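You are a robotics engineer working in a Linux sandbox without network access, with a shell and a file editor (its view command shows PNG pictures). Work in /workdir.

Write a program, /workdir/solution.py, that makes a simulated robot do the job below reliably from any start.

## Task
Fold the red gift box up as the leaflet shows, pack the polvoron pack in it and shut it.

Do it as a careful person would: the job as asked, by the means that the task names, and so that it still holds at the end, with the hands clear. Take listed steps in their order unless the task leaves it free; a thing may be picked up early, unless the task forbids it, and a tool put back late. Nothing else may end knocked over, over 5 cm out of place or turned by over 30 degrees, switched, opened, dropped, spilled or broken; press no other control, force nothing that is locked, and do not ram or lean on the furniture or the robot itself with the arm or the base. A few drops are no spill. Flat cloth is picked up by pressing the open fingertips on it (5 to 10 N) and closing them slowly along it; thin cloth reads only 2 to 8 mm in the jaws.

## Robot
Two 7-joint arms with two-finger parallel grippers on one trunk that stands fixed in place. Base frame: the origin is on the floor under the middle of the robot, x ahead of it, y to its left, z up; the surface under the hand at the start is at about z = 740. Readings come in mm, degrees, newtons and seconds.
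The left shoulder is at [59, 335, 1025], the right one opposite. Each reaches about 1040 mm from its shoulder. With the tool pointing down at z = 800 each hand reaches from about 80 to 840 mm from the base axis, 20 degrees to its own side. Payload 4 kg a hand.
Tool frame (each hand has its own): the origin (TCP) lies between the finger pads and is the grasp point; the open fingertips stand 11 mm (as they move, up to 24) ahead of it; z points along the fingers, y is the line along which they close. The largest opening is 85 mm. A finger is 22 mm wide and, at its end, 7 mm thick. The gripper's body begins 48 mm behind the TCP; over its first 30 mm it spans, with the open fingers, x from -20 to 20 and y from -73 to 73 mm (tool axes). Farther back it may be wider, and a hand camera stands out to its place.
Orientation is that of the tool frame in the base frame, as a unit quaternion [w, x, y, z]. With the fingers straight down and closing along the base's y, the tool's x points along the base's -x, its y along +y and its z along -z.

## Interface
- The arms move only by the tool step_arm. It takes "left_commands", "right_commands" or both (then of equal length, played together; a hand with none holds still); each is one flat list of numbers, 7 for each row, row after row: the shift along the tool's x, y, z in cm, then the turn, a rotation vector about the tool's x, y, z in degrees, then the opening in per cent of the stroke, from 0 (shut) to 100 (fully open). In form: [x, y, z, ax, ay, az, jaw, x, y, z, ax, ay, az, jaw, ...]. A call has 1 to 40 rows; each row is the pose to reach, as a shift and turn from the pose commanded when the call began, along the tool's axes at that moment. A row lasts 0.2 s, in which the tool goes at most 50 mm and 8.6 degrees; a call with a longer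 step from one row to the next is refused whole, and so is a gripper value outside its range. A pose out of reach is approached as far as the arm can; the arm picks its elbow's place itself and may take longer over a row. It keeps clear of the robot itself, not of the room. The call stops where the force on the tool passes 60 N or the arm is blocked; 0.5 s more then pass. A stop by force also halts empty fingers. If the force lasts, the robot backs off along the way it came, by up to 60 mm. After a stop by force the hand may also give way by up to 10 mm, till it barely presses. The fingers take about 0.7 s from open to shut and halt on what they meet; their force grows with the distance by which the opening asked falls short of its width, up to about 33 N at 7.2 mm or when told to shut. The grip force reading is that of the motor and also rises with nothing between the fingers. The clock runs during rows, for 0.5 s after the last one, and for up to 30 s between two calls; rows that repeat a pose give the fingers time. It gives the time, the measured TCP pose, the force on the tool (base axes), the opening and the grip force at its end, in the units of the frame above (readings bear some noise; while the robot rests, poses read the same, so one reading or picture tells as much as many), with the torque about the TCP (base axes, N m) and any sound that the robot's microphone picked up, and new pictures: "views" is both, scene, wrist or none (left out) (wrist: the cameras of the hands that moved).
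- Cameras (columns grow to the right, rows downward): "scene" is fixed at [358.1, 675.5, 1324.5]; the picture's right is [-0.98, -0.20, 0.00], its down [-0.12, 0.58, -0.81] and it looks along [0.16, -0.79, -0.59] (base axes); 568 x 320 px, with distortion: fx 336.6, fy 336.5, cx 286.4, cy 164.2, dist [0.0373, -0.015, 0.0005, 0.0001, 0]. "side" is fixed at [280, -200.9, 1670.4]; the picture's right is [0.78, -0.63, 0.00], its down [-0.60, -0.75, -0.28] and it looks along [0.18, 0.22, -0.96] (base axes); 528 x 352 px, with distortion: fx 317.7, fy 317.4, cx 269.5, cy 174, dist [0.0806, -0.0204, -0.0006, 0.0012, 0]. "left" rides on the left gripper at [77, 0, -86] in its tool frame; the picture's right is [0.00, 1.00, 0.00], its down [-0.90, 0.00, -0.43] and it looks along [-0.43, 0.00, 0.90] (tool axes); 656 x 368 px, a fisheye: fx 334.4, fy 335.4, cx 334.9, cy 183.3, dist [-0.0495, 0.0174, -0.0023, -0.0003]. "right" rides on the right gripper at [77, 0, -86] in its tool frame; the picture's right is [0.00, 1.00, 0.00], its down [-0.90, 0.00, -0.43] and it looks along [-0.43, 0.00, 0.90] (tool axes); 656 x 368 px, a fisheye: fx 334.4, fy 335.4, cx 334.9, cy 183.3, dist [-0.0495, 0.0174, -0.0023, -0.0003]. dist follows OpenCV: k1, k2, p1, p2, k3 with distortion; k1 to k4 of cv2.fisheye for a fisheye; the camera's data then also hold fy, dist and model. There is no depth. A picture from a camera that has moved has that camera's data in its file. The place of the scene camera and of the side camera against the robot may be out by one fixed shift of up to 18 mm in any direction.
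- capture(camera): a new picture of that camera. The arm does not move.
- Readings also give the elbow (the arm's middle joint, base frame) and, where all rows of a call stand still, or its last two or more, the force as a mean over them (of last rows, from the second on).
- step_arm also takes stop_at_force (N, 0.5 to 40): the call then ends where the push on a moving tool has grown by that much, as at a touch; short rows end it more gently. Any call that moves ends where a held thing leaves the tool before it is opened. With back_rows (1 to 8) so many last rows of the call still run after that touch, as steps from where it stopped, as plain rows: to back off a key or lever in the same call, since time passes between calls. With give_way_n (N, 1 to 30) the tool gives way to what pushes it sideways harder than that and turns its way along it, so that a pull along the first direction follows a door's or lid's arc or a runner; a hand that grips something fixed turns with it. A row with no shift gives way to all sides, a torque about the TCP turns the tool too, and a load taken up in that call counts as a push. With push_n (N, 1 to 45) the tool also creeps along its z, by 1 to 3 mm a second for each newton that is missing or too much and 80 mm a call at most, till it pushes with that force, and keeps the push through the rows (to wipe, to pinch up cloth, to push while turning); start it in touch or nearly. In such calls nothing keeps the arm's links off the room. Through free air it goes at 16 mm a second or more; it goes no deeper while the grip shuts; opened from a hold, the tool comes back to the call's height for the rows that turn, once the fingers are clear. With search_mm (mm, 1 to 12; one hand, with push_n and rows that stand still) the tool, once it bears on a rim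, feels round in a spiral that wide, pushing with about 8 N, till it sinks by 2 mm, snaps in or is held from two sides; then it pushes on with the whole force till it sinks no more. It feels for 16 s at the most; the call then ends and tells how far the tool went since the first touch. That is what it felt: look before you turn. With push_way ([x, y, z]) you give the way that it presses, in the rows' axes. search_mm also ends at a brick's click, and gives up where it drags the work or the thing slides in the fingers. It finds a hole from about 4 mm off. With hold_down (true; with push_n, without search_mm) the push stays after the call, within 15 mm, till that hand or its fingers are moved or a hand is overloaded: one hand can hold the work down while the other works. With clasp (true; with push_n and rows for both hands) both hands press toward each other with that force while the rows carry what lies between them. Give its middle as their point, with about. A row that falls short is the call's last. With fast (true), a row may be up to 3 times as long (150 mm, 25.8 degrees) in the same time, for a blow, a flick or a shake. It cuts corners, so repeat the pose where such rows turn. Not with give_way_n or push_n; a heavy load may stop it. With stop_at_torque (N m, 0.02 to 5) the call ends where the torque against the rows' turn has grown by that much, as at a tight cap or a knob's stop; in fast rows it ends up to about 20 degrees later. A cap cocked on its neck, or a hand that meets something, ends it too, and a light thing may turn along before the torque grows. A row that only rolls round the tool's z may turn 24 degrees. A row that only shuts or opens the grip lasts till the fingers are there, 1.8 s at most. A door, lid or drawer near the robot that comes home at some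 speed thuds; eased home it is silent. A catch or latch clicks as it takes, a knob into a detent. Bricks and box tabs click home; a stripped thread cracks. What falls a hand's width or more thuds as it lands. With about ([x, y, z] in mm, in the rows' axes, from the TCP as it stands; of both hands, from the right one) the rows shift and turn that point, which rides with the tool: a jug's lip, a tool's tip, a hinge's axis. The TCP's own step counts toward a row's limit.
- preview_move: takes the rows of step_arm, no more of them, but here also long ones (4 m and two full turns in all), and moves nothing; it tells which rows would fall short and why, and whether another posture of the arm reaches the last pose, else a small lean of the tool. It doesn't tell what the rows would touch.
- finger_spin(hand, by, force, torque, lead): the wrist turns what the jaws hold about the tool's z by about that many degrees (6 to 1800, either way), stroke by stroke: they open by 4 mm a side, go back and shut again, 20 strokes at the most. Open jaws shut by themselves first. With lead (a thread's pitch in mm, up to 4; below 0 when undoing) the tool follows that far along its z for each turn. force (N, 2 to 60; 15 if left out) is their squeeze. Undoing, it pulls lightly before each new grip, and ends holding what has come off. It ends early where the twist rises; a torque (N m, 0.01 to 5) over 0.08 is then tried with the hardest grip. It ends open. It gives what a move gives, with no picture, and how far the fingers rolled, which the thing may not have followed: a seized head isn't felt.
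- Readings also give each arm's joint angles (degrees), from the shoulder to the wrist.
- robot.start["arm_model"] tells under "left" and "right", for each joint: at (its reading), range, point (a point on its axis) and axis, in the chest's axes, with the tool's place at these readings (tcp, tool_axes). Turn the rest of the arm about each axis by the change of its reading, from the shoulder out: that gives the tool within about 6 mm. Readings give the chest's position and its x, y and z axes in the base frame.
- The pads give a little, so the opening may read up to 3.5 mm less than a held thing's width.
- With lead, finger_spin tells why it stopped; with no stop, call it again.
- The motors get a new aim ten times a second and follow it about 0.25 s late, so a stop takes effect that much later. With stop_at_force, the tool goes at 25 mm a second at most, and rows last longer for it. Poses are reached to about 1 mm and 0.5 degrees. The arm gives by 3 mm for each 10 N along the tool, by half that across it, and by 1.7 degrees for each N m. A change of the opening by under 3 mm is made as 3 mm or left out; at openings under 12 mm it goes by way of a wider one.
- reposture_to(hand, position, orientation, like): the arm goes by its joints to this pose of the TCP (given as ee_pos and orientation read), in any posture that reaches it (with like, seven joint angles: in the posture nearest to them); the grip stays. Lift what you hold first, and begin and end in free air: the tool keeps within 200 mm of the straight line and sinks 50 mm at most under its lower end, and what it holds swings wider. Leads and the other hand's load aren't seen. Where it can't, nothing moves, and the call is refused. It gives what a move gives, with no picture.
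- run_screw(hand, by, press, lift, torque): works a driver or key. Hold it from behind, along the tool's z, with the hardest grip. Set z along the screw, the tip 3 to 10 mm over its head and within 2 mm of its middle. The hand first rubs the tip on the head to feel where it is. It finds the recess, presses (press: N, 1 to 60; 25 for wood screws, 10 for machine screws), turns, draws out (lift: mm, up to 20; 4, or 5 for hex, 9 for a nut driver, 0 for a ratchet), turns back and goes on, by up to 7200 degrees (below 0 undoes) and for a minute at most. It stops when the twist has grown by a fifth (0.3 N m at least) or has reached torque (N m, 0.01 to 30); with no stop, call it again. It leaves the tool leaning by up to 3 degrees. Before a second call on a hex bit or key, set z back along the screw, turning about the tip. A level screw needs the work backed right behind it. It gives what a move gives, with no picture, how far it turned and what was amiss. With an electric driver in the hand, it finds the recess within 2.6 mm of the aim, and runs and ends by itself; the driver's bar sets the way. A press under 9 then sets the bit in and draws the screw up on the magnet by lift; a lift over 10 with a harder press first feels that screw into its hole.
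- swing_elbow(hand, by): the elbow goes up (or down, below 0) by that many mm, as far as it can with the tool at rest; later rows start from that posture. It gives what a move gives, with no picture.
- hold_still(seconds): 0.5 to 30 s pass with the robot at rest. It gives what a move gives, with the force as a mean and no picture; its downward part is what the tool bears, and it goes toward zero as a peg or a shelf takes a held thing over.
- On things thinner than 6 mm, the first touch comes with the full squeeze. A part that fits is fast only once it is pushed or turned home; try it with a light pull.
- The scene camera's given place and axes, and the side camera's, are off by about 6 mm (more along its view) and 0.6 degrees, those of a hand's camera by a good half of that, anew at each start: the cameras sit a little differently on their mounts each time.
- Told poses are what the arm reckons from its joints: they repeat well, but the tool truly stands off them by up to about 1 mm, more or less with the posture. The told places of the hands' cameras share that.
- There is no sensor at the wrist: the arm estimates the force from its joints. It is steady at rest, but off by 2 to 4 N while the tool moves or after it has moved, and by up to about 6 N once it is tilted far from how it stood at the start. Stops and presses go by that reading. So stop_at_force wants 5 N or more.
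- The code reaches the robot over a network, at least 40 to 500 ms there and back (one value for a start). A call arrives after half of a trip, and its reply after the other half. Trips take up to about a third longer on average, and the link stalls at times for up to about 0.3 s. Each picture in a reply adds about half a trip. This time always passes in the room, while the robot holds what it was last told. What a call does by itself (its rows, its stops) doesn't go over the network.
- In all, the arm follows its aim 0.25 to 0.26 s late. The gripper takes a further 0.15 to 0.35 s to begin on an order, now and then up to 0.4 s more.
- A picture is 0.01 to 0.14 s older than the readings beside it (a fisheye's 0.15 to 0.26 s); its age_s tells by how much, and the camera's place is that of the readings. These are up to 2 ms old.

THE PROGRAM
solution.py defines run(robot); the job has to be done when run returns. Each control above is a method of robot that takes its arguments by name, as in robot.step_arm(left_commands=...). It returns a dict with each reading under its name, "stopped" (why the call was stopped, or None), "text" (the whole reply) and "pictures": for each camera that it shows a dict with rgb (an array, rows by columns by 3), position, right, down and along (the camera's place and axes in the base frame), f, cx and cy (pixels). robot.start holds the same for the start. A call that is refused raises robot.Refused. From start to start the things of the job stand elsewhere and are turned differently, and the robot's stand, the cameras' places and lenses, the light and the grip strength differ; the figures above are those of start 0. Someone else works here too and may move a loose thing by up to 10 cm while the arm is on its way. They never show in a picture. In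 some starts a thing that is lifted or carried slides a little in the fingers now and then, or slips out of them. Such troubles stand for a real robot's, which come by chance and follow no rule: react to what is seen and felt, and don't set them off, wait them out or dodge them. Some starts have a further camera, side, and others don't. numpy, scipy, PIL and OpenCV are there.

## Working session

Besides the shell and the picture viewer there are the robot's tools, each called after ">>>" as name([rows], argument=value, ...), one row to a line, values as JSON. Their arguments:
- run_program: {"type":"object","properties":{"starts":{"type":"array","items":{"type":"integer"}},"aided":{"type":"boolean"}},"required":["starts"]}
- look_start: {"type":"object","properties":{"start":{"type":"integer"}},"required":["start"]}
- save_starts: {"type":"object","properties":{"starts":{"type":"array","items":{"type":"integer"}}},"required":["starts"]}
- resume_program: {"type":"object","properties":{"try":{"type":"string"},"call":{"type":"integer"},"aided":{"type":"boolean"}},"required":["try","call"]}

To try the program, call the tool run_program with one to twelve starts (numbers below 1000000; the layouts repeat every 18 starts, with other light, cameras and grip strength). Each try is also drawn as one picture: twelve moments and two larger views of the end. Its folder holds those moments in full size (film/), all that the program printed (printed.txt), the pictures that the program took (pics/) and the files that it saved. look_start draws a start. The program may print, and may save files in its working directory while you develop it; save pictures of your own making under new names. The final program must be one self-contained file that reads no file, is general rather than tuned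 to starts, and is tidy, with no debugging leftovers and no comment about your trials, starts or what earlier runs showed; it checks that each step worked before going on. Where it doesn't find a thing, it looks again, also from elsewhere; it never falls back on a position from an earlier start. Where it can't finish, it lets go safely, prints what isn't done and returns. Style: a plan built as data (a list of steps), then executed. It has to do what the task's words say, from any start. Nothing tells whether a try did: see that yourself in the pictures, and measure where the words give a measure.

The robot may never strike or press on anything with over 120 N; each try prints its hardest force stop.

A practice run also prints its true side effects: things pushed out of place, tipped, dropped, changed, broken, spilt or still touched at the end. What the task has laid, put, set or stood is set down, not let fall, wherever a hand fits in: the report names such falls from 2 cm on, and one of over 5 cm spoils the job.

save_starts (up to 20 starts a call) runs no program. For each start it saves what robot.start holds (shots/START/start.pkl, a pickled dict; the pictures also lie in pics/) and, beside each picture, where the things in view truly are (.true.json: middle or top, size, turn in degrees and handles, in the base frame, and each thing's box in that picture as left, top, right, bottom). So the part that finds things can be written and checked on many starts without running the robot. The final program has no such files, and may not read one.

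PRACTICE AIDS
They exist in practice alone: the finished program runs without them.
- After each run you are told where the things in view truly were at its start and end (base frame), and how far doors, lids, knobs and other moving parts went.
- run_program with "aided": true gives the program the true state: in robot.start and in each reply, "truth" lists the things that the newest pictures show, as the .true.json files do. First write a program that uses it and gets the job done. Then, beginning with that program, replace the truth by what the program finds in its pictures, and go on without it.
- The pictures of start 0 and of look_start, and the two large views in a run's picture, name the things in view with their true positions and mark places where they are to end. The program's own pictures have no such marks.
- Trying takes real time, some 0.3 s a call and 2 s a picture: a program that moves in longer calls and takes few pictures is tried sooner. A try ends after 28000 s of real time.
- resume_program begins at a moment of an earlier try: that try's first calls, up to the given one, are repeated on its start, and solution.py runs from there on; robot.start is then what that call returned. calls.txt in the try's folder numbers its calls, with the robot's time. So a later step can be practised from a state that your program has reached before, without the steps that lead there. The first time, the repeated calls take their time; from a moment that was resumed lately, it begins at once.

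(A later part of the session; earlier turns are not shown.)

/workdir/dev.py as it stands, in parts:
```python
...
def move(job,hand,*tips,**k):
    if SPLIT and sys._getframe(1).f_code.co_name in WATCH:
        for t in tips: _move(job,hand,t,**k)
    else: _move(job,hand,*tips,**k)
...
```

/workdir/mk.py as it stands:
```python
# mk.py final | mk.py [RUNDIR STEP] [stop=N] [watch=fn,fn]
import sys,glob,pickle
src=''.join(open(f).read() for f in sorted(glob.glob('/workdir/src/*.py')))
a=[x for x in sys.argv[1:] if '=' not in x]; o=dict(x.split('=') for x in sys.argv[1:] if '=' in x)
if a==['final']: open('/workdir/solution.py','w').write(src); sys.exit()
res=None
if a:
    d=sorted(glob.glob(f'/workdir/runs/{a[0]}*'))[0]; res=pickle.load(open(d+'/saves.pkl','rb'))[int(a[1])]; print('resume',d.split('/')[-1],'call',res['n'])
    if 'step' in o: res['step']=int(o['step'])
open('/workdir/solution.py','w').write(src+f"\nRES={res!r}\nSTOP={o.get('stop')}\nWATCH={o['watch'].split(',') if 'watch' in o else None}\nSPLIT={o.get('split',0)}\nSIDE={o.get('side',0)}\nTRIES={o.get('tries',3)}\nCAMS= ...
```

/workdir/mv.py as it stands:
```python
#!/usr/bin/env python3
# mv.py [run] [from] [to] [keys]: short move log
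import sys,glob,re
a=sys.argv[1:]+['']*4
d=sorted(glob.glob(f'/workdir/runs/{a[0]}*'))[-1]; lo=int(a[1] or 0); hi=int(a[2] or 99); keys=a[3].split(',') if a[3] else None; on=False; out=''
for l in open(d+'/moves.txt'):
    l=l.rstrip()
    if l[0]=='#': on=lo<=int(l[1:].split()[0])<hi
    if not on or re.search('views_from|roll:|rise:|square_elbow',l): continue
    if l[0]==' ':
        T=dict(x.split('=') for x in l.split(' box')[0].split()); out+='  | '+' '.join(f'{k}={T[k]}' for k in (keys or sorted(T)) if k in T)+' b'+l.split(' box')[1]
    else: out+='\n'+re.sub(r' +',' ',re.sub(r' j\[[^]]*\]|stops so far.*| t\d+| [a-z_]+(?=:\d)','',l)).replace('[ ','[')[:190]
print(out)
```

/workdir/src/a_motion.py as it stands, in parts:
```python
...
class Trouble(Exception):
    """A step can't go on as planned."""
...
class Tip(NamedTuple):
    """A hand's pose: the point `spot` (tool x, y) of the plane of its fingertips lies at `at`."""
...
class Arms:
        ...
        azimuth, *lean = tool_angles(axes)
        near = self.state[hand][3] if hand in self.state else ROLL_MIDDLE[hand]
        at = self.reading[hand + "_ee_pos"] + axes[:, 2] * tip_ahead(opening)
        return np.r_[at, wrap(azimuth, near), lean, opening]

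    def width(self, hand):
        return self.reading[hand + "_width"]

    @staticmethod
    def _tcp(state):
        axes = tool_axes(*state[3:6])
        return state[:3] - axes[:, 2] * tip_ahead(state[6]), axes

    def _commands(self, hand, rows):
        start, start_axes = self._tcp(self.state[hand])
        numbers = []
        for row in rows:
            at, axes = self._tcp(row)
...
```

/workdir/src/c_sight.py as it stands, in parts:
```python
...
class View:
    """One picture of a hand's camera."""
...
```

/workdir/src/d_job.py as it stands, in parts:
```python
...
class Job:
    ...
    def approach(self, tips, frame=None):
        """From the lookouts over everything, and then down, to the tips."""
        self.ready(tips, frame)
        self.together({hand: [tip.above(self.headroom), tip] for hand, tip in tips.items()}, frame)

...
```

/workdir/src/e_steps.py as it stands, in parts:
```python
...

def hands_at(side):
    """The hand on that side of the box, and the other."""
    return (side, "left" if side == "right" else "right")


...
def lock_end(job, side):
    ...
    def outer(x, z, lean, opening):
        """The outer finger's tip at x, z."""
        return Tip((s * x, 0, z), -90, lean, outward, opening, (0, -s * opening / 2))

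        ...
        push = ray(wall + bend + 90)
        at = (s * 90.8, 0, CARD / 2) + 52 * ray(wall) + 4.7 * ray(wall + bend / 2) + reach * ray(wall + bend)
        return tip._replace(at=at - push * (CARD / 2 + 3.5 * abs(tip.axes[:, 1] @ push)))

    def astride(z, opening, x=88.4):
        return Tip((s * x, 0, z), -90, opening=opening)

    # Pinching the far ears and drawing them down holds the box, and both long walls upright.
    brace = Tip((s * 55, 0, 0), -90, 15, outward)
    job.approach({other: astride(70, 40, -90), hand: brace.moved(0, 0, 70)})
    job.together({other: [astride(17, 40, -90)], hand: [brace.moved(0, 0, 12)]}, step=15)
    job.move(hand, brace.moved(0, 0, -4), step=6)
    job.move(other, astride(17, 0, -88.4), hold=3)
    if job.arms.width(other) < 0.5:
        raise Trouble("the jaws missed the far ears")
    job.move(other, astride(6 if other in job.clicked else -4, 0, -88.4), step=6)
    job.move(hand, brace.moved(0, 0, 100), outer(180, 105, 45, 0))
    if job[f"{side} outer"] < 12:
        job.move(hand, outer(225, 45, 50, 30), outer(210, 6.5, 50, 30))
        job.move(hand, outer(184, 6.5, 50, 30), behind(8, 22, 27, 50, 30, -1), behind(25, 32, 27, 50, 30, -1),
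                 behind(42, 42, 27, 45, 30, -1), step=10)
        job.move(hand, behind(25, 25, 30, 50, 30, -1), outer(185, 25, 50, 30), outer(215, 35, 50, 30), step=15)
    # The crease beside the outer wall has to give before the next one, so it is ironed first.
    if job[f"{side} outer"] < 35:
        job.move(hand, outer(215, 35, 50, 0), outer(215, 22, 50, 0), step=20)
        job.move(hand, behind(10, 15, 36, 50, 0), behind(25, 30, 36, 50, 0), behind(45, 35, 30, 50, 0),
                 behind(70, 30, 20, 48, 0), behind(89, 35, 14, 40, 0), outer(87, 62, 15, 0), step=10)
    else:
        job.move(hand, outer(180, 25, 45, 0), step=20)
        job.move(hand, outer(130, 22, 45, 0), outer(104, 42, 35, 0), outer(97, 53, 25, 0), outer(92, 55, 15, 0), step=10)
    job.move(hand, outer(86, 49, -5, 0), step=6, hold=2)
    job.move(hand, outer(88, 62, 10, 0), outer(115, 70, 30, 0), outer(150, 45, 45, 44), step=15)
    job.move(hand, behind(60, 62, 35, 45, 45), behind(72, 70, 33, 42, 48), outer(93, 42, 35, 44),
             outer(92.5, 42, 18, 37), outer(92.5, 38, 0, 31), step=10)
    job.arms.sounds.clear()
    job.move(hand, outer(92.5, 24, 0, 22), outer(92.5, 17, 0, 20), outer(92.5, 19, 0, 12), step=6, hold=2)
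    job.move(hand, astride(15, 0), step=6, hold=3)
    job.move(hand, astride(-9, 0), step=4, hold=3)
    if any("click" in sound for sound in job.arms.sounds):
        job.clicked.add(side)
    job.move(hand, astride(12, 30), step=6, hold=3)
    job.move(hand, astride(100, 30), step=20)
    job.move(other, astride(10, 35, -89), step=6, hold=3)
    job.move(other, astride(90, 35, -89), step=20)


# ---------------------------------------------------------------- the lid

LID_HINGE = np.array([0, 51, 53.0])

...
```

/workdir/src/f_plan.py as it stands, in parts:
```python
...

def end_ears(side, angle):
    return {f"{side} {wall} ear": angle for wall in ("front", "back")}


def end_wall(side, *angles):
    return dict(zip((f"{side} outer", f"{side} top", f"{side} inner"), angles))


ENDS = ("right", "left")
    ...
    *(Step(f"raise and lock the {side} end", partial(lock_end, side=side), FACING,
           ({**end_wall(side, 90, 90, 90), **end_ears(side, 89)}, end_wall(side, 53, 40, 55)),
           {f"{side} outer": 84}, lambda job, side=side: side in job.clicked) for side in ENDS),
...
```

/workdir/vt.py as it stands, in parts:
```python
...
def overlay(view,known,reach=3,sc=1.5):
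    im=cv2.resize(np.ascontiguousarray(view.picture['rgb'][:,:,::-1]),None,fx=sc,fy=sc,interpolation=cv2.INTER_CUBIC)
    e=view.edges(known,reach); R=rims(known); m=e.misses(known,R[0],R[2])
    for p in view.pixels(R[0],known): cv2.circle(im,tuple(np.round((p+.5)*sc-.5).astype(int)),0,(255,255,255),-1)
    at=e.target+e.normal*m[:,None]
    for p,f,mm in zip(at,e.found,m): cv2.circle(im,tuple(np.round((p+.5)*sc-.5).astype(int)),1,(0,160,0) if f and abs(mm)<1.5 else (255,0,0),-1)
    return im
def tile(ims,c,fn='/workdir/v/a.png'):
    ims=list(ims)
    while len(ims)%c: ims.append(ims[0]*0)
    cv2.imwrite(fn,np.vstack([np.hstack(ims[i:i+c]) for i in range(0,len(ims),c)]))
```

```bash
cd /workdir && ./mv.py '' 11 13 fr,ba,RFE,RBE,LFE,LBE | grep -E "982|981|#"; ./mv.py '' 13 99 fr,ba,RO,RT,RI,LO,LT,LI
```

```text
#11 fold the right ears in
211:982 R[103.6 -95.5 16.4] F[2 0 1] w0.0 g17  | fr=85 ba=83 RFE=-34 RBE=-42 LFE=-34 LBE=-40 b 404 127 -89 0
217:982 R[105.7 95.1 16.7] F[1 -2 0] w0.0 g17  | fr=82 ba=88 RFE=87 RBE=-34 LFE=-34 LBE=-40 b 404 127 -89 0
#12 fold the left ears in
238:982 L[-104.7 -95.5 16.1] F[-1 1 0] w0.0 g16  | fr=82 ba=83 RFE=87 RBE=88 LFE=-34 LBE=-40 b 404 128 -89 0
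244:982 L[-105.7 94.9 15.8] F[-3 2 3] w0.0 g15  | fr=77 ba=86 RFE=87 RBE=88 LFE=87 LBE=-31 b 404 128 -89 0

#13 raise and lock the right end
261:569 L[-89.6 -0.5 70.3] F[-1 2 3] w39.9 g0 R[54.4 -0.2 69.6] F[-2 -1 1] w0.0 g16
262:1014 L[-89.6 -0.1 17.4] F[-3 1 3] w39.9 g0 R[54.4 0.2 11.8] F[-1 -1 1] w0.0 g17  | fr=77 ba=80 RT=12 RI=4 LT=12 LI=5 b 404 128 -89 0
264:1015 R[52.7 0.9 5.7] F[1 -3 17] w0.0 g17  | fr=78 ba=81 RT=12 RI=4 LT=12 LI=5 b 404 128 -89 0
266:1016 L[-88.4 0.1 17.5] F[-1 1 1] w2.1 g16  | fr=78 ba=81 RT=12 RI=4 LT=12 LI=5 b 405 128 -89 0
268:1019 L[-88.6 1.1 1.8] F[-2 1 18] w2.1 g15  | fr=91 ba=92 RT=12 LT=12 LI=5 b 404 127 -89 0
270:1020 R[179.9 -0.3 105.7] F[1 -1 2] w0.0 g17  | fr=91 ba=92 RT=12 RI=4 LT=12 LI=5 b 404 127 -89 0
272:1022 R[200.4 -0.7 17.9] F[1 -2 1] w30.1 g0  | fr=91 ba=92 RT=12 RI=4 LT=12 LI=5 b 404 127 -89 0
274:1023 R[125. -0.1 79.9] F[1 -1 1] w30.1 g0  | fr=91 ba=92 RO=44 RT=23 RI=11 LT=12 LI=5 b 404 127 -89 0
276:1025 R[205.6 0.3 46.9] F[0 -1 0] w30.1 g0  | fr=91 ba=92 RO=18 RT=13 RI=6 LT=12 LI=5 b 404 127 -89 0
278:1028 R[214.9 0.1 22.2] F[1 -2 0] w0.0 g17  | fr=91 ba=92 RO=18 RT=13 RI=6 LT=12 LI=5 b 404 127 -89 0
280:1029 R[87.6 0.1 63.1] F[2 -1 1] w0.0 g17  | fr=91 ba=92 RO=90 RT=26 RI=11 LT=12 LI=5 b 404 127 -89 0
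282:1034 R[84.7 0.2 54.6] F[2 -1 12] w0.0 g11  | fr=91 ba=92 RO=90 RT=75 RI=16 LT=12 LI=5 b 404 127 -89 0
284:1035 R[134.8 -0.2 61.3] F[0 -1 1] w44.8 g0  | fr=91 ba=92 RO=55 RT=39 RI=6 LT=12 LI=5 b 404 127 -89 0
286:1036 R[76.8 0.2 39.5] F[0 -1 3] w30.8 g0  | fr=91 ba=92 RO=89 RT=79 RI=43 LT=12 LI=5 b 404 127 -89 0
288:1039 R[85.2 -0.2 18.6] F[-4 0 0] w13.3 g2  | fr=91 ba=92 RO=90 RT=83 RI=86 LT=12 LI=5 b 404 127 -89 0
290:1040 R[88.6 -0.1 18.1] F[-1 -2 6] w6.3 g20  | fr=91 ba=92 RO=90 RT=74 RI=107 LT=12 LI=5 b 404 127 -89 0
292:1041 R[88.4 1.8 6.1] F[6 -4 30] w6.3 g20  | fr=91 ba=92 RO=90 RT=87 RI=93 LT=12 LI=5 b 404 127 -89 0
294:1044 R[88.4 -0. 13. ] F[-1 -1 1] w29.7 g0 heard: click  | fr=91 ba=92 RO=90 RT=88 RI=91 LT=12 LI=5 b 404 127 -89 0
296:1045 R[88.9 0.3 100.7] F[-1 -2 1] w29.7 g0  | fr=91 ba=92 RO=90 RT=88 RI=91 LT=12 LI=5 b 404 127 -89 0
298:1046 L[-89.3 0.3 9.7] F[1 0 4] w35.3 g0  | fr=91 ba=92 RO=90 RT=88 RI=91 LT=12 LI=5 b 404 128 -89 0
300:1047 L[-89.1 0.2 90.7] F[-4 3 1] w35.3 g0  | RO=90 RT=88 RI=91 LT=12 LI=5 b 404 128 -89 0
```

```bash
cd /workdir && python3 - <<'E'
s=open('src/e_steps.py').read()
s=s.replace("""    if any("click" in sound for sound in job.arms.sounds):
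        job.clicked.add(side)
    job.move(hand, astride(12, 30), step=6, hold=3)
    job.move(hand, astride(100, 30), step=20)
""","""    job.move(hand, astride(12, 30), step=6, hold=3)
    job.move(hand, astride(70, 30), step=20)
    if not job.arms.heard("click"):
        job.move(hand, astride(70, 0), astride(57, 0), astride(43, 0), astride(70, 0), step=6)
    if job.arms.heard("click"):
        job.clicked.add(side)
        job.known.update(end_ears(side, 90), front=90, back=90)
    job.move(hand, astride(110, 0))
""")
s=s.replace("""def hands_at(side):""","""def end_ears(side, angle):
    return {f"{side} {wall} ear": angle for wall in ("front", "back")}


def hands_at(side):""")
open('src/e_steps.py','w').write(s)
s=open('src/f_plan.py').read()
s=s.replace("""def end_ears(side, angle):
    return {f"{side} {wall} ear": angle for wall in ("front", "back")}


""","")
s=s.replace("({**end_wall(side, 90, 90, 90), **end_ears(side, 89)}, end_wall","(end_wall(side, 90, 90, 90), end_wall")
open('src/f_plan.py','w').write(s)
s=open('src/a_motion.py').read()
s=s.replace("""    @staticmethod
    def _tcp""","""    def heard(self, noise):
        return any(noise in sound for sound in self.sounds)

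    @staticmethod
    def _tcp""")
open('src/a_motion.py','w').write(s)
E
python3 mk.py 041_start1 13 watch=lock_end,fold_wing,shut_lid,take_lid tries=1 side=1
```

```text
resume 041_start1 call 258
```

>>> resume_program(try="041_start1", call=258, aided=true)

```text
start 1: the program ran to its end; ended at 573 s after 53 calls; force stops 0; side effects: none; picture: runs/042_start1/film.png
truly, at the start (base frame, mm): red gift box middle [486.0, 151.0, 741.0], turned 4.0 degrees; polvoron pack middle [469.0, -187.0, 753.0], turned -91.0 degrees; red gift box inside top [486.0, 155.0, 742.0], turned 4.0 degrees; red gift box back wall middle [481.0, 228.0, 741.0], turned to -0.0 degrees (shut 90.0, open 0.0); red gift box lid middle [476.0, 304.0, 741.0], turned to -0.0 degrees (shut 90.0, open 0.0); red gift box right lid wing middle [578.0, 312.0, 741.0], turned to 0.0 degrees (shut 90.0, open 0.0); red gift box left lid wing middle [375.0, 299.0, 741.0], turned to 0.0 degrees (shut 90.0, open 0.0); red gift box right back ear middle [591.0, 233.0, 741.0], turned to 0.0 degrees (shut 90.0, open 0.0); red gift box left back ear middle [371.0, 219.0, 741.0], turned to 0.0 degrees (shut 90.0, open 0.0); red gift box tuck flap middle [472.0, 376.0, 741.0], turned to -0.0 degrees (shut 90.0, open 0.0); red gift box right outer wall middle [603.0, 158.0, 741.0], turned to -0.0 degrees (shut 90.0, open 0.0); red gift box left outer wall middle [369.0, 144.0, 741.0], turned to -0.0 degrees (shut 90.0, open 0.0); red gift box right wall top middle [631.0, 160.0, 741.0], turned to -0.0 degrees (shut 90.0, open 0.0); red gift box left wall top middle [341.0, 142.0, 741.0], turned to -0.0 degrees (shut 90.0, open 0.0); red gift box front wall middle [491.0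, 74.0, 741.0], turned to 0.0 degrees (shut 90.0, open 0.0); red gift box right inner wall middle [659.0, 162.0, 741.0], turned to -0.0 degrees (shut 90.0, open 0.0)
truly, at the end (base frame, mm): red gift box middle [410.0, 126.0, 741.0], turned -90.0 degrees; polvoron pack middle [450.0, -300.0, 753.0], turned 180.0 degrees; red gift box inside top [414.0, 126.0, 742.0], turned -90.0 degrees; red gift box right lid wing middle [483.0, 24.0, 839.0], turned to 0.2 degrees (shut 90.0, open 0.0); red gift box left lid wing middle [483.0, 227.0, 839.0], turned to 0.2 degrees (shut 90.0, open 0.0); red gift box tuck flap middle [513.0, 126.0, 904.0], turned to 1.5 degrees (shut 90.0, open 0.0); red gift box right inner wall middle [409.0, 11.0, 793.0], turned to 44.5 degrees (shut 90.0, open 0.0); red gift box right wall top middle [409.0, -7.0, 773.0], turned to 57.1 degrees (shut 90.0, open 0.0); red gift box lid middle [483.0, 126.0, 838.0], turned to -25.0 degrees (shut 90.0, open 0.0); red gift box right front ear middle [379.0, 37.0, 767.0], turned to 87.4 degrees (shut 90.0, open 0.0); red gift box left front ear middle [379.0, 216.0, 767.0], turned to 87.4 degrees (shut 90.0, open 0.0); red gift box right back ear middle [439.0, 37.0, 766.0], turned to 87.8 degrees (shut 90.0, open 0.0); red gift box left back ear middle [439.0, 217.0, 766.0], turned to 84.4 degrees (shut 90.0, open 0.0); red gift box right outer wall middle [409.0, 14.0, 756.0], turned to 34.5 degrees (shut 90.0, open 0.0); red gift box left inner wall middle [410.0, 298.0, 749.0], turned to 4.9 degrees (shut 90.0, open 0.0); red gift box left wall top middle [410.0, 271.0, 742.0], turned to 12.2 degrees (shut 90.0, open 0.0)
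truly, parts that move: red gift box back wall turns from 90 (shut) to 0 (open) degrees: -0 at the start, -0 to 92 on the way, 89.6 at the end; red gift box lid turns from 90 (shut) to 0 (open) degrees: -0 at the start, -25.7 to -0 on the way, -25 at the end; red gift box right lid wing turns from 90 (shut) to 0 (open) degrees: 0 at the start, 0 to 0.2 on the way, 0.2 at the end; red gift box left lid wing turns from 90 (shut) to 0 (open) degrees: 0 at the start, 0 to 0.3 on the way, 0.2 at the end; red gift box right back ear turns from 90 (shut) to 0 (open) degrees: 0 at the start, -42.5 to 167.1 on the way, 87.8 at the end; red gift box left back ear turns from 90 (shut) to 0 (open) degrees: 0 at the start, -39.8 to 166.4 on the way, 84.4 at the end; red gift box tuck flap turns from 90 (shut) to 0 (open) degrees: -0 at the start, -0 to 1.6 on the way, 1.5 at the end; red gift box right outer wall turns from 90 (shut) to 0 (open) degrees: -0 at the start, -0 to 90.5 on the way, 34.5 at the end
#13 raise and lock the right end n258 t0
  look n311 ok=True sh0.82 box 412,124,-89 err [ 2.4 -1.6  1.1] LT=-1(12) LI=17(5) LBE=93(84) RO=35(34) RT=69(57) RI=28(44) RBE=94(88)
NOT DONE raise and lock the right end
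```

```bash
cd /workdir && ./mv.py '' 14 15 fr,ba,LO,LT,LI; ./mv.py '' 15 99 li,tu,RW,LW
```

```text
(no output)
```

```bash
cd /workdir && ./mv.py '' 13 14 fr,ba,RO,RT,RI | tail -14
```

```text
278:1035 R[215.2 0.4 22.3] F[0 -1 1] w0.0 g17  | fr=89 ba=90 RO=20 RT=13 RI=6 b 409 126 -90 0
280:1036 R[87.4 0.3 63.5] F[1 0 3] w0.0 g17  | fr=89 ba=90 RO=90 RT=28 RI=12 b 410 126 -90 0
282:1041 R[84.4 -0. 53.1] F[0 -1 8] w0.0 g11  | fr=89 ba=90 RO=90 RT=92 RI=7 b 410 126 -90 0
284:1042 R[135. -0.2 60.9] F[0 -1 1] w43.8 g0  | fr=89 ba=90 RO=51 RT=48 RI=6 b 410 126 -90 0
286:1043 R[77.1 0.1 37.4] F[0 0 3] w31.1 g0  | fr=89 ba=90 RO=90 RT=103 RI=16 b 410 126 -90 0
288:1046 R[84.7 -0.5 19.2] F[-3 -1 4] w16.8 g9  | fr=89 ba=90 RO=89 RT=100 RI=63 b 410 126 -90 0
290:1047 R[85.1 -0.4 19.3] F[-3 -1 10] w15.7 g20  | fr=89 ba=90 RO=89 RT=96 RI=69 b 410 126 -90 0
292:1048 R[83.9 1.7 9.7] F[2 -6 38] w17.5 g20  | fr=89 ba=90 RO=89 RT=93 RI=73 b 410 126 -90 0
294:1049 R[88.8 -0.4 12.4] F[-2 -1 0] w30.1 g0  | fr=89 ba=90 RO=89 RT=83 RI=80 b 410 126 -90 0
296:1050 R[89.5 0.2 70. ] F[-1 -2 1] w29.7 g0  | fr=89 ba=90 RO=51 RT=57 RI=45 b 410 126 -90 0
298:1052 R[88.7 0.2 70.1] F[-1 -1 1] w0.0 g17  | fr=89 ba=90 RO=34 RT=57 RI=44 b 410 126 -90 0
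300:1056 R[88.2 0.1 110.2] F[-1 -1 0] w0.0 g17  | fr=89 ba=90 RT=57 RI=44 b 410 126 -90 0
302:1057 L[-89.3 0.4 10.1] F[-1 1 2] w35.7 g0  | fr=86 ba=90 RT=57 RI=44 b 410 126 -90 0
304:1058 L[-88.9 0.1 90.2] F[-2 2 1] w35.7 g0  | RO=34 RT=57 RI=44 b 410 126 -90 0
```

```bash
cd /workdir && ./mv.py '' 13 14 fr,ba,RO,RT,RI,LFE,LBE | head -9; python3 - <<'E'
s=open('src/e_steps.py').read()
s=s.replace("""    job.move(hand, outer(92.5, 24, 0, 22), outer(92.5, 17, 0, 20), outer(92.5, 19, 0, 12), step=6, hold=2)
    job.move(hand, astride(15, 0), step=6, hold=3)
""","""    job.move(hand, outer(92.5, 24, 0, 25), outer(92.5, 11, 0, 25), step=6, hold=2)
    job.move(hand, outer(92.5, 12, 0, 18), astride(16, 0), step=6, hold=4)
""")
open('src/e_steps.py','w').write(s)
E
python3 mk.py 041_start1 13 watch=lock_end,fold_wing,shut_lid,take_lid tries=1 side=1
```

```text
#13 raise and lock the right end
261:572 L[-89.4 -0.1 70.1] F[-1 2 1] w39.9 g0 R[54.8 -0.5 70.1] F[0 -1 0] w0.0 g17
262:1021 L[-90. -0.3 16.9] F[-3 1 2] w39.9 g0 R[55.2 0.5 12.1] F[-1 -1 1] w0.0 g17  | fr=77 ba=80 RT=12 RI=4 LFE=87 LBE=87 b 404 128 -89 0
264:1022 R[53.8 0.2 1.9] F[2 -3 13] w0.0 g17  | fr=70 ba=86 RT=12 RI=4 LFE=87 LBE=87 b 408 128 -90 0
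266:1023 L[-88.8 -0.2 17.4] F[-2 2 1] w2.1 g14  | fr=70 ba=87 RT=12 RI=4 LFE=91 LBE=87 b 408 128 -90 0
268:1026 L[-88.8 -0.9 6.2] F[-5 -5 28] w2.1 g16  | fr=82 ba=91 RT=12 LFE=91 LBE=87 b 409 128 -90 0
270:1027 R[179.8 -0.1 105.5] F[1 -1 0] w0.0 g17  | fr=87 ba=92 RT=12 RI=4 LFE=89 LBE=85 b 409 127 -91 0
272:1029 R[200.5 -0. 18.3] F[1 0 1] w30.1 g0  | fr=89 ba=90 RT=12 RI=4 LFE=89 LBE=84 b 409 126 -91 0
resume 041_start1 call 258
```

>>> resume_program(try="041_start1", call=258, aided=true)

```text
start 1: the program ran to its end; ended at 571 s after 53 calls; force stops 0; side effects: none; picture: runs/043_start1/film.png
truly, at the start (base frame, mm): red gift box middle [486.0, 151.0, 741.0], turned 4.0 degrees; polvoron pack middle [469.0, -187.0, 753.0], turned -91.0 degrees; red gift box inside top [486.0, 155.0, 742.0], turned 4.0 degrees; red gift box back wall middle [481.0, 228.0, 741.0], turned to -0.0 degrees (shut 90.0, open 0.0); red gift box lid middle [476.0, 304.0, 741.0], turned to -0.0 degrees (shut 90.0, open 0.0); red gift box right lid wing middle [578.0, 312.0, 741.0], turned to 0.0 degrees (shut 90.0, open 0.0); red gift box left lid wing middle [375.0, 299.0, 741.0], turned to 0.0 degrees (shut 90.0, open 0.0); red gift box right back ear middle [591.0, 233.0, 741.0], turned to 0.0 degrees (shut 90.0, open 0.0); red gift box left back ear middle [371.0, 219.0, 741.0], turned to 0.0 degrees (shut 90.0, open 0.0); red gift box tuck flap middle [472.0, 376.0, 741.0], turned to -0.0 degrees (shut 90.0, open 0.0); red gift box right outer wall middle [603.0, 158.0, 741.0], turned to -0.0 degrees (shut 90.0, open 0.0); red gift box left outer wall middle [369.0, 144.0, 741.0], turned to -0.0 degrees (shut 90.0, open 0.0); red gift box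 right wall top middle [631.0, 160.0, 741.0], turned to -0.0 degrees (shut 90.0, open 0.0); red gift box left wall top middle [341.0, 142.0, 741.0], turned to -0.0 degrees (shut 90.0, open 0.0); red gift box front wall middle [491.0, 74.0, 741.0], turned to 0.0 degrees (shut 90.0, open 0.0); red gift box right inner wall middle [659.0, 162.0, 741.0], turned to -0.0 degrees (shut 90.0, open 0.0)
truly, at the end (base frame, mm): red gift box middle [405.0, 127.0, 741.0], turned -89.0 degrees; polvoron pack middle [450.0, -300.0, 753.0], turned 180.0 degrees; red gift box inside top [409.0, 127.0, 742.0], turned -89.0 degrees; red gift box left lid wing middle [473.0, 230.0, 840.0], turned to 0.2 degrees (shut 90.0, open 0.0); red gift box right lid wing middle [477.0, 26.0, 840.0], turned to 0.2 degrees (shut 90.0, open 0.0); red gift box tuck flap middle [503.0, 128.0, 906.0], turned to 1.5 degrees (shut 90.0, open 0.0); red gift box right inner wall middle [407.0, 26.0, 797.0], turned to 62.3 degrees (shut 90.0, open 0.0); red gift box right wall top middle [408.0, 3.0, 784.0], turned to 41.3 degrees (shut 90.0, open 0.0); red gift box lid middle [474.0, 128.0, 839.0], turned to -24.5 degrees (shut 90.0, open 0.0); red gift box right front ear middle [376.0, 37.0, 767.0], turned to 87.4 degrees (shut 90.0, open 0.0); red gift box left front ear middle [372.0, 215.0, 767.0], turned to 87.4 degrees (shut 90.0, open 0.0); red gift box right outer wall middle [407.0, 19.0, 761.0], turned to 51.3 degrees (shut 90.0, open 0.0); red gift box left back ear middle [432.0, 216.0, 765.0], turned to 87.4 degrees (shut 90.0, open 0.0); red gift box right back ear middle [435.0, 38.0, 765.0], turned to 88.2 degrees (shut 90.0, open 0.0); red gift box left inner wall middle [402.0,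 298.0, 749.0], turned to 4.9 degrees (shut 90.0, open 0.0); red gift box left wall top middle [402.0, 272.0, 742.0], turned to 12.2 degrees (shut 90.0, open 0.0)
truly, parts that move: red gift box back wall turns from 90 (shut) to 0 (open) degrees: -0 at the start, -0 to 92.1 on the way, 91.3 at the end; red gift box lid turns from 90 (shut) to 0 (open) degrees: -0 at the start, -25.7 to -0 on the way, -24.5 at the end; red gift box right lid wing turns from 90 (shut) to 0 (open) degrees: 0 at the start, 0 to 0.2 on the way, 0.2 at the end; red gift box left lid wing turns from 90 (shut) to 0 (open) degrees: 0 at the start, 0 to 0.2 on the way, 0.2 at the end; red gift box right back ear turns from 90 (shut) to 0 (open) degrees: 0 at the start, 0 to 90.1 on the way, 88.2 at the end; red gift box left back ear turns from 90 (shut) to 0 (open) degrees: 0 at the start, 0 to 91.3 on the way, 87.4 at the end; red gift box tuck flap turns from 90 (shut) to 0 (open) degrees: -0 at the start, -0 to 1.5 on the way, 1.5 at the end; red gift box right outer wall turns from 90 (shut) to 0 (open) degrees: -0 at the start, -0 to 90.5 on the way, 51.3 at the end
#13 raise and lock the right end n258 t0
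  look n311 ok=True sh0.84 box 407,125,-88 err [ 2.1 -2.1  1.2] LT=-1(12) LI=17(5) RO=50(51) RT=63(41) RI=61(62) RBE=94(88)
NOT DONE raise and lock the right end
```

```bash
cd /workdir && ./mv.py '' 13 14 fr,ba,RO,RT,RI | tail -14;  ./mv.py '' 14 15 fr,ba,LO,LT,LI; ./mv.py '' 15 99 li,tu,RW,LW
```

```text
278:1035 R[214.9 0.5 22.3] F[1 -1 1] w0.0 g17  | fr=92 ba=92 RO=19 RT=13 RI=6 b 405 127 -89 0
280:1036 R[87.4 0.4 63.1] F[1 0 2] w0.0 g17  | fr=92 ba=92 RO=90 RT=28 RI=11 b 405 127 -89 0
282:1041 R[84.8 -0.3 54.8] F[2 -1 11] w0.0 g11  | fr=92 ba=92 RO=90 RT=73 RI=19 b 405 127 -89 0
284:1042 R[134.8 -0.2 60.8] F[1 0 1] w44.8 g0  | fr=92 ba=92 RO=55 RT=39 RI=7 b 405 127 -89 0
286:1043 R[76.6 -0.2 41. ] F[1 0 4] w31.1 g1  | fr=92 ba=92 RO=90 RT=74 RI=44 b 405 127 -89 0
288:1046 R[80.2 -0.2 11.4] F[-1 -1 1] w25.2 g1  | fr=92 ba=92 RO=90 RT=73 RI=83 b 405 127 -89 0
290:1047 R[88.5 -0.2 15. ] F[-2 -1 -4] w6.3 g14  | fr=92 ba=92 RO=90 RT=72 RI=108 b 405 127 -89 1
292:1048 R[88.7 2. 2.2] F[5 -4 22] w6.3 g14  | fr=92 ba=92 RO=90 RT=73 RI=107 b 405 127 -89 0
294:1049 R[88.3 -0.1 12.3] F[-1 -1 0] w29.7 g0  | fr=92 ba=92 RO=90 RT=70 RI=106 b 405 127 -89 0
296:1050 R[88.7 -0.3 70.5] F[1 -1 1] w29.7 g0  | fr=92 ba=92 RO=90 RT=68 RI=104 b 405 127 -89 0
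298:1052 R[88.5 -0.4 70.1] F[0 -1 1] w0.0 g16  | fr=92 ba=92 RO=89 RT=72 RI=91 b 405 127 -89 0
300:1056 R[88.6 -0. 110.3] F[0 -1 1] w0.0 g16  | fr=92 ba=92 RO=89 RT=69 RI=91 b 405 127 -89 0
302:1057 L[-88.7 -0.4 10. ] F[0 1 2] w35.7 g0  | fr=86 ba=91 RT=41 RI=62 b 405 127 -89 0
304:1058 L[-88.8 -0.1 90.3] F[-1 1 1] w35.7 g0  | RO=51 RT=41 RI=62 b 405 127 -89 0
```

```bash
cd /workdir
python3 - <<'E'
s=open('src/e_steps.py').read()
old=s[s.index("    brace = Tip((s * 55"):s.index("    if job[f\"{side} outer\"] < 12:")]
new='''    job.approach({other: astride(70, 36, -90), hand: outer(215, 100, 45, 0)})
    job.move(other, astride(17, 36, -90), step=15)
    job.move(other, astride(17, 0, -89), hold=3)
    if job.arms.width(other) < 0.5:
        raise Trouble("the jaws missed the far ears")
    job.move(other, astride(6 if other in job.clicked else -4, 0, -89), step=6)
'''
s=s.replace(old,new)
s=s.replace("""    job.arms.sounds.clear()
""","""    job.move(other, astride(0, 24, -85), astride(-8, 24, -85), step=6, hold=3)   # the walls may give again
    job.arms.sounds.clear()
""")
old=s[s.index("    job.move(hand, astride(70, 30), step=20)\n    if not"):s.index("# ---------------------------------------------------------------- the lid")]
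new='''    job.move(hand, astride(100, 30), step=20)
    job.move(other, astride(10, 30, -88), astride(90, 30, -88), step=20)
    if job.arms.heard("click"):
        job.clicked.add(side)
        job.known.update(end_ears(side, 90), front=90, back=90)


'''
s=s.replace(old,new)
open('src/e_steps.py','w').write(s)
E
python3 mk.py 041_start1 13 watch=lock_end,fold_wing,shut_lid,take_lid tries=1 side=1
```

```text
resume 041_start1 call 258
```

>>> resume_program(try="041_start1", call=258, aided=true)

```text
start 1: the program ran to its end; ended at 787 s after 191 calls; force stops 0; side effects: none; picture: runs/044_start1/film.png
truly, at the start (base frame, mm): red gift box middle [486.0, 151.0, 741.0], turned 4.0 degrees; polvoron pack middle [469.0, -187.0, 753.0], turned -91.0 degrees; red gift box inside top [486.0, 155.0, 742.0], turned 4.0 degrees; red gift box back wall middle [481.0, 228.0, 741.0], turned to -0.0 degrees (shut 90.0, open 0.0); red gift box lid middle [476.0, 304.0, 741.0], turned to -0.0 degrees (shut 90.0, open 0.0); red gift box right lid wing middle [578.0, 312.0, 741.0], turned to 0.0 degrees (shut 90.0, open 0.0); red gift box left lid wing middle [375.0, 299.0, 741.0], turned to 0.0 degrees (shut 90.0, open 0.0); red gift box right back ear middle [591.0, 233.0, 741.0], turned to 0.0 degrees (shut 90.0, open 0.0); red gift box left back ear middle [371.0, 219.0, 741.0], turned to 0.0 degrees (shut 90.0, open 0.0); red gift box tuck flap middle [472.0, 376.0, 741.0], turned to -0.0 degrees (shut 90.0, open 0.0); red gift box right outer wall middle [603.0, 158.0, 741.0], turned to -0.0 degrees (shut 90.0, open 0.0); red gift box left outer wall middle [369.0, 144.0, 741.0], turned to -0.0 degrees (shut 90.0, open 0.0);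 red gift box right wall top middle [631.0, 160.0, 741.0], turned to -0.0 degrees (shut 90.0, open 0.0); red gift box left wall top middle [341.0, 142.0, 741.0], turned to -0.0 degrees (shut 90.0, open 0.0); red gift box front wall middle [491.0, 74.0, 741.0], turned to 0.0 degrees (shut 90.0, open 0.0); red gift box right inner wall middle [659.0, 162.0, 741.0], turned to -0.0 degrees (shut 90.0, open 0.0)
truly, at the end (base frame, mm): red gift box middle [382.0, 135.0, 741.0], turned -71.0 degrees; polvoron pack middle [381.0, 133.0, 755.0], turned -71.0 degrees; red gift box inside top [386.0, 137.0, 742.0], turned -71.0 degrees; red gift box tuck flap middle [378.0, 134.0, 903.0], turned to 2.8 degrees (shut 90.0, open 0.0); red gift box left lid wing middle [364.0, 216.0, 831.0], turned to 91.6 degrees (shut 90.0, open 0.0); red gift box right lid wing middle [419.0, 62.0, 831.0], turned to 91.7 degrees (shut 90.0, open 0.0); red gift box lid middle [408.0, 145.0, 838.0], turned to 24.3 degrees (shut 90.0, open 0.0); red gift box right wall top middle [411.0, 52.0, 793.0], turned to 92.2 degrees (shut 90.0, open 0.0); red gift box left wall top middle [352.0, 219.0, 793.0], turned to 94.8 degrees (shut 90.0, open 0.0); red gift box right outer wall middle [412.0, 50.0, 767.0], turned to 89.5 degrees (shut 90.0, open 0.0); red gift box right front ear middle [384.0, 42.0, 765.0], turned to 89.4 degrees (shut 90.0, open 0.0); red gift box left outer wall middle [351.0, 221.0, 767.0], turned to 89.5 degrees (shut 90.0, open 0.0); red gift box right inner wall middle [410.0, 54.0, 767.0], turned to 87.0 degrees (shut 90.0, open 0.0); red gift box left inner wall middle [353.0, 216.0, 767.0], turned to 84.4 degrees (shut 90.0, open 0.0); red gift box back wall middle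 [429.0, 152.0, 767.0], turned to 91.4 degrees (shut 90.0, open 0.0); red gift box front wall middle [334.0, 118.0, 767.0], turned to 89.5 degrees (shut 90.0, open 0.0)
truly, parts that move: red gift box back wall turns from 90 (shut) to 0 (open) degrees: -0 at the start, -0 to 92.2 on the way, 91.4 at the end; red gift box lid turns from 90 (shut) to 0 (open) degrees: -0 at the start, -29.2 to 50.5 on the way, 24.3 at the end; red gift box right lid wing turns from 90 (shut) to 0 (open) degrees: 0 at the start, 0 to 172 on the way, 91.7 at the end; red gift box left lid wing turns from 90 (shut) to 0 (open) degrees: 0 at the start, 0 to 172 on the way, 91.6 at the end; red gift box right back ear turns from 90 (shut) to 0 (open) degrees: 0 at the start, 0 to 89.9 on the way, 89.5 at the end; red gift box left back ear turns from 90 (shut) to 0 (open) degrees: 0 at the start, 0 to 90.1 on the way, 89.5 at the end; red gift box tuck flap turns from 90 (shut) to 0 (open) degrees: -0 at the start, -0.2 to 3.9 on the way, 2.8 at the end; red gift box right outer wall turns from 90 (shut) to 0 (open) degrees: -0 at the start, -0 to 90.4 on the way, 89.5 at the end
#13 raise and lock the right end n258 t0
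  look n303 ok=True sh0.93 box 404,126,-89 err [-0.7 -0.4  0.3] LT=-1(12) LI=17(5) RO=91(90) RT=88(94) RI=90(85)
#14 raise and lock the left end n303 t562
  look n346 ok=True sh0.93 box 406,125,-88 err [ 0.1 -0.8 -0.1] LO=90(90) LT=90(95) LI=90(84)
#15 put the pack into the box n346 t620
  pack [ 450.6 -300.8 -180. ] (450.0, -300.0, 753.0, 180.0, 0)
  pack [ 425.1 -256.2  179.5] (424.0, -254.0, 753.0, 180.0, 0)
  pack [ 424.5 -256.1  179.5] (424.0, -254.0, 753.0, 180.0, 0)
  pack [408.7 124.3 -90.8] (409.0, 126.0, 755.0, -90.0, 0)
  look n370 ok=True sh0.94 box 411,127,-89 err [ 0.3 -1.  -0. ] 
#16 fold the right wing in n370 t665
  look n397 ok=True sh0.95 box 412,127,-88 err [ 0.  -1.1  0.7] li=-17(-18) RW=95(92)
#17 fold the left wing in n397 t704
  look n425 ok=True sh0.95 box 412,127,-88 err [-0.6 -0.3  0.1] li=-18(-18) LW=95(92)
#18 shut the lid n425 t749
  ! 436 t771 shut_lid:1118 L[-149.8   73.5  204.5] F[-3 -3  0] w67.9 g0 j[ -2  56 -16  50   4 117  76]  left hand out of reach, approached as far as the arm can: row 7 (row 7: joint 6 at its end (1 is at the shoulder); short by 8.0 mm and 3.0 degrees)
Trouble while trying to shut the lid: the left hand can't reach that far
  ! 439 t773 withdraw:640 L[-150.2   79.4  210.4] F[-3  0  1] w81.9 g0 j[ -2  56 -14  50   3 118  77]  left hand out of reach, approached as far as the arm can: row 1 (row 1: joint 6 at its end (1 is at the shoulder); short by 6.0 mm and 1.0 degrees)
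  ! 442 t778 rise:546 L[-150.4   77.6  220.6] F[-5 -1  1] w81.9 g0 j[  3  53  -1  51  -4 117  83] R[ -4.  -67.6 227.7] F[-1  0  1] w16.1 g0 j[ 85  23   0 118  83  46 -51]  left hand out of reach, approached as far as the arm can: row 3 (row 3: joint 6 at its end (1 is at the shoulder); short by 7.0 mm and 1.0 degrees)
  ! 443 t779 rise:546 L[-150.3   77.5  224.4] F[-2  0  0] w81.9 g0 j[  1  53  -6  51  -2 118  81]  left hand out of reach, approached as far as the arm can: row 1 (row 1: joint 6 at its end (1 is at the shoulder); short by 3.0 mm and 0.0 degrees)
  look n449 ok=True sh0.82 box 382,135,-70 err [ 0.3 -0.1  0.7] li=82(24) tu=91(3)
NOT DONE shut the lid
```

```bash
cd /workdir && ./mv.py '' 13 14 fr,ba,RO,RT,RI ;  ./mv.py '' 14 15 fr,ba,LO,LT,LI; ./mv.py '' 15 99 li,tu,RW,LW
```

```text
#13 raise and lock the right end
261:572 L[-89.7 -0.3 70.4] F[1 2 3] w36.4 g0 R[215.6 0.3 100.5] F[-1 -1 1] w0.0 g17
262:1020 L[-89.6 -0.1 16.8] F[-2 0 2] w36.4 g0  | fr=77 ba=80 RT=12 RI=4 b 404 128 -89 0
264:1021 L[-89.6 0.2 16.9] F[-3 0 2] w2.1 g15  | fr=77 ba=80 RT=12 RI=4 b 404 127 -89 0
266:1024 L[-88.5 0.9 4.6] F[-2 -3 22] w2.1 g15  | fr=92 ba=92 RT=12 RI=4 b 405 127 -89 0
268:1026 R[200.7 -0.6 18.1] F[2 -1 0] w30.1 g0  | fr=92 ba=92 RT=12 RI=4 b 405 127 -89 0
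270:1027 R[125.1 -0.1 79.5] F[2 -2 0] w30.1 g0  | ba=92 RO=43 RT=24 RI=12 b 405 127 -89 0
272:1029 R[205.7 -0.2 46.5] F[1 -1 1] w30.1 g0  | fr=92 ba=92 RO=18 RT=13 RI=6 b 405 127 -89 0
274:1032 R[215.1 0.1 22.9] F[0 -2 1] w0.0 g17  | fr=92 ba=92 RO=18 RT=13 RI=6 b 405 127 -89 0
276:1033 R[87.6 0. 63.2] F[2 -1 4] w0.0 g17  | ba=92 RO=90 RT=28 RI=12 b 405 127 -89 0
278:1038 R[85. 0. 54.7] F[1 -2 12] w0.0 g11  | ba=92 RO=90 RT=74 RI=18 b 405 127 -89 0
280:1039 R[134.8 -0.5 61. ] F[0 -1 0] w44.4 g0  | ba=92 RO=55 RT=40 RI=7 b 405 127 -89 0
282:1040 R[76.8 0.2 39.9] F[0 -2 4] w31.5 g1  | fr=92 ba=92 RO=89 RT=74 RI=46 b 405 127 -89 0
284:1042 L[-85.5 0.5 0.8] F[-2 -1 25] w26.2 g3  | fr=87 ba=92 RO=89 RT=78 RI=43 b 405 127 -89 0
286:1044 R[79.9 0.2 11.6] F[-1 -1 2] w25.5 g0  | fr=87 ba=91 RO=90 RT=102 RI=52 b 405 127 -89 0
288:1045 R[89.5 -0. 15.3] F[-2 0 -1] w6.3 g20  | fr=86 ba=91 RO=90 RT=74 RI=107 b 405 126 -89 1
290:1046 R[89.2 1.3 6.6] F[10 -6 30] w6.3 g20 heard: click  | fr=87 ba=91 RO=90 RT=95 RI=86 b 405 126 -89 0
292:1047 R[88.5 -0.6 12.4] F[0 0 1] w30.1 g0  | fr=88 ba=91 RO=90 RT=94 RI=85 b 405 126 -89 0
294:1048 R[89. 0.4 100.7] F[0 -2 1] w30.1 g0  | fr=88 ba=91 RO=90 RT=94 RI=85 b 405 126 -89 0
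296:1049 L[-88. 0.2 90.1] F[-1 1 0] w30.4 g0  | RO=90 RT=94 RI=85 b 405 126 -89 0

#14 raise and lock the left end
304:572 L[-214.7 0.1 100.2] F[-2 1 2] w0.0 g17 R[90.7 0.1 70. ] F[0 -1 1] w36.0 g0
305:1020 R[89.9 0.1 17.1] F[1 -1 2] w36.0 g0  | fr=88 ba=91 LT=12 LI=5 b 405 126 -89 0
307:1021 R[88.8 -0.1 17.3] F[1 -1 1] w6.3 g21  | fr=88 ba=91 LT=12 LI=5 b 404 125 -89 0
309:1024 R[88.5 -0. 17.2] F[6 -5 22] w6.3 g21  | fr=88 ba=91 LT=12 LI=5 b 405 125 -89 0
311:1026 L[-199.9 -0.4 18.1] F[-3 0 2] w30.1 g0  | fr=88 ba=91 LT=12 LI=5 b 405 125 -89 0
313:1027 L[-124.4 -0.1 79.9] F[-3 1 0] w30.1 g1  | ba=91 LO=43 LT=24 LI=12 b 405 126 -89 1
315:1029 L[-204.9 -0.2 46.8] F[-4 0 1] w30.1 g0  | fr=88 ba=91 LO=18 LT=14 LI=6 b 405 126 -89 0
317:1032 L[-214.3 -0.3 22.4] F[-2 0 3] w0.0 g17  | fr=88 ba=91 LO=18 LT=14 LI=6 b 405 126 -89 0
319:1033 L[-87.3 0.2 62.8] F[-6 0 4] w0.0 g17  | ba=91 LO=90 LT=30 LI=12 b 406 126 -89 0
321:1038 L[-84.8 0. 52.1] F[-2 0 10] w0.0 g17  | ba=91 LO=89 LT=100 LI=7 b 406 126 -89 0
323:1039 L[-134.4 -0.1 61. ] F[-4 1 0] w44.1 g0  | ba=91 LO=49 LT=52 LI=7 b 406 126 -89 0
325:1040 L[-77.4 0. 38.8] F[-4 0 4] w30.1 g1  | fr=88 LO=90 LT=102 LI=15 b 406 126 -89 0
327:1042 R[85.4 0.1 -0.1] F[3 -4 16] w26.9 g2  | fr=88 ba=91 LO=90 LT=103 LI=16 b 406 126 -88 0
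329:1044 L[-79.8 -0.6 11.7] F[-2 4 4] w25.2 g1  | fr=88 ba=91 LO=90 LT=103 LI=51 b 406 126 -88 0
331:1045 L[-89. -0. 16.] F[-3 0 0] w6.3 g21  | fr=88 ba=91 LO=90 LT=73 LI=107 b 406 126 -88 0
333:1046 L[-89. 1.4 2.8] F[-6 -2 32] w6.3 g21 heard: click  | fr=89 ba=91 LO=90 LT=96 LI=84 b 406 126 -89 0
335:1047 L[-88.3 -0.6 11.8] F[-1 1 2] w30.4 g0  | fr=89 ba=91 LO=90 LT=95 LI=84 b 406 126 -88 0
337:1048 L[-88.4 -0.4 100.3] F[0 0 0] w30.4 g0  | fr=89 ba=91 LO=90 LT=95 LI=84 b 406 126 -88 0
339:1049 R[88.1 0.5 90.9] F[-1 -1 1] w30.4 g0  | LO=90 LT=95 LI=84 b 406 126 -88 0

#15 put the pack into the box
349:572 R[427.7 30.4 110. ] F[0 -2 1] w80.5 g0
351:809 R[427.2 31.2 60. ] F[-1 -1 0] w80.5 g0
353:809 R[381.6 6.8 60.2] F[0 -1 0] w80.5 g0
355:813 R[382.2 5.9 11.1] F[0 0 1] w80.5 g0
356:814 R[381.6 6.4 11.3] F[0 0 1] w52.1 g5
357:818 R[381.8 6.6 87.1] F[0 -1 0] w52.1 g6
358:819 R[0. -0.4 88.5] F[-1 -2 0] w52.1 g5
359:820 R[-0. -0.1 25.1] F[0 -1 0] w52.1 g4
360:821 R[-0. -0. 13.7] F[0 -1 0] w52.1 g5
361:822 R[-0.6 1.2 13.9] F[0 -1 3] w61.6 g0
362:823 R[0.3 0.2 111.5] F[0 0 1] w61.6 g0
#16 fold the right wing in
372:572 R[184.7 79.6 146.3] F[1 -1 2] w0.0 g16
374:572 L[1.6 81.1 224.1] F[-3 0 1] w54.9 g0
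375:1071 L[21.8 89.9 125.1] F[-3 0 2] w54.9 g0  | li=-29 b 409 127 -89 0
377:1072 L[22. 89.8 125.8] F[-3 1 3] w2.1 g15  | li=-29 tu=1 b 409 127 -89 0
379:1093 L[21.9 58.6 136. ] F[-3 -1 5] w2.4 g15  | li=-9 tu=2 b 409 127 -89 0
381:1094 R[114.2 79.9 116.6] F[2 -2 0] w0.0 g17  | li=-9 tu=2 b 409 127 -89 0
383:1095 R[47.8 44.3 116.5] F[1 -5 0] w0.0 g16  | li=-7 tu=2 RW=172 b 412 128 -89 0
385:1096 R[196.7 36.5 166.6] F[0 -2 1] w0.0 g16  | li=-7 RW=92 b 412 128 -89 0
387:1097 L[21.8 59.5 134.6] F[-2 2 1] w39.9 g0  | li=-13 RW=92 b 412 128 -89 0
389:1098 L[-0.4 68.4 216.7] F[0 0 1] w39.9 g0  | li=-18 tu=2 RW=92 b 412 128 -89 0
#17 fold the left wing in
399:572 L[-184.3 84.1 143.7] F[-4 0 2] w0.0 g17
402:572 R[-1.4 31.7 232.5] F[-1 0 1] w55.3 g0
403:1071 R[-22.5 65.6 134.1] F[0 -1 1] w55.3 g0  | li=-19 tu=2 RW=92 b 412 128 -89 0
405:1072 R[-22. 65.5 134.1] F[0 -1 1] w2.1 g15  | li=-12 RW=92 b 413 127 -88 0
407:1093 R[-22. 65.5 134.1] F[0 -1 1] w2.1 g16  | li=-12 RW=92 b 413 127 -88 0
409:1094 L[-114.3 83.5 115. ] F[-5 -1 1] w0.0 g17  | li=-12 RW=92 b 413 127 -88 0
411:1095 L[-47.7 49.6 116.6] F[-4 -4 1] w0.0 g17  | li=-11 RW=92 LW=172 b 416 127 -89 0
413:1096 L[-196.6 41.2 167.2] F[-3 0 2] w0.0 g17  | li=-11 RW=92 LW=92 b 413 127 -88 0
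415:1097 R[-21.5 65.5 133.9] F[1 -2 0] w39.9 g0  | li=-16 RW=92 LW=92 b 413 127 -88 0
417:1098 R[0.4 79.6 215.1] F[-1 -1 1] w39.9 g0  | li=-18 RW=92 LW=92 b 413 127 -88 0
#18 shut the lid
429:572 R[-1.5 31.1 232.4] F[1 -1 0] w54.9 g0
430:1071 R[-22.3 64.7 134. ] F[0 -1 4] w54.9 g1  | li=-18 RW=92 LW=92 b 413 127 -88 0
432:1072 R[-22.2 65.4 133.9] F[0 -2 2] w2.1 g15  | li=-12 RW=92 LW=92 b 413 127 -88 0
434:1117 R[-21.5 -14.6 104. ] F[-1 -2 2] w2.1 g15  | li=50 RW=92 LW=92 b 413 125 -89 0
436:1118 L[-149.8 73.5 204.5] F[-3 -3 0] w67.9 g0 left hand out of reach, approached as far as the arm can: row 7 (row 7: joint 6 at its end (1 is at the shoulder); short by 8.0 mm and 3.0 d  | li=50 RW=92 LW=92 b 413 126 -89 0
438:640 L[-149.8 73.7 204.7] F[-3 -1 0] w81.9 g0
439:640 L[-150.2 79.4 210.4] F[-3 0 1] w81.9 g0 left hand out of reach, approached as far as the arm can: row 1 (row 1: joint 6 at its end (1 is at the shoulder); short by 6.0 mm and 1.0 deg
440:640 R[-21.9 -14.2 103.7] F[-1 -1 0] w16.1 g1
441:640 R[-4.1 -67.2 145.6] F[-1 -2 0] w16.1 g1
```

```bash
cd /workdir
cat > lk.py <<'E'
# lk.py RUN N [after|truth] : overlay of a saved look
import sys,glob
exec(open('/workdir/vt.py').read())
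f=sorted(glob.glob(f'/workdir/runs/{sys.argv[1]}*/look{int(sys.argv[2]):03d}.pkl'))[0]; L=pickle.load(open(f,'rb'))
V=[View(*v) for v in L['views']]; K=dict(L['after'])
if sys.argv[3:]==['truth']: K.update({k:v for k,v in L['truth'].items() if k in K})
tile([overlay(v,K,sc=1) for v in V],2)
E
python3 lk.py 044 449
```

```text
(no output)
```

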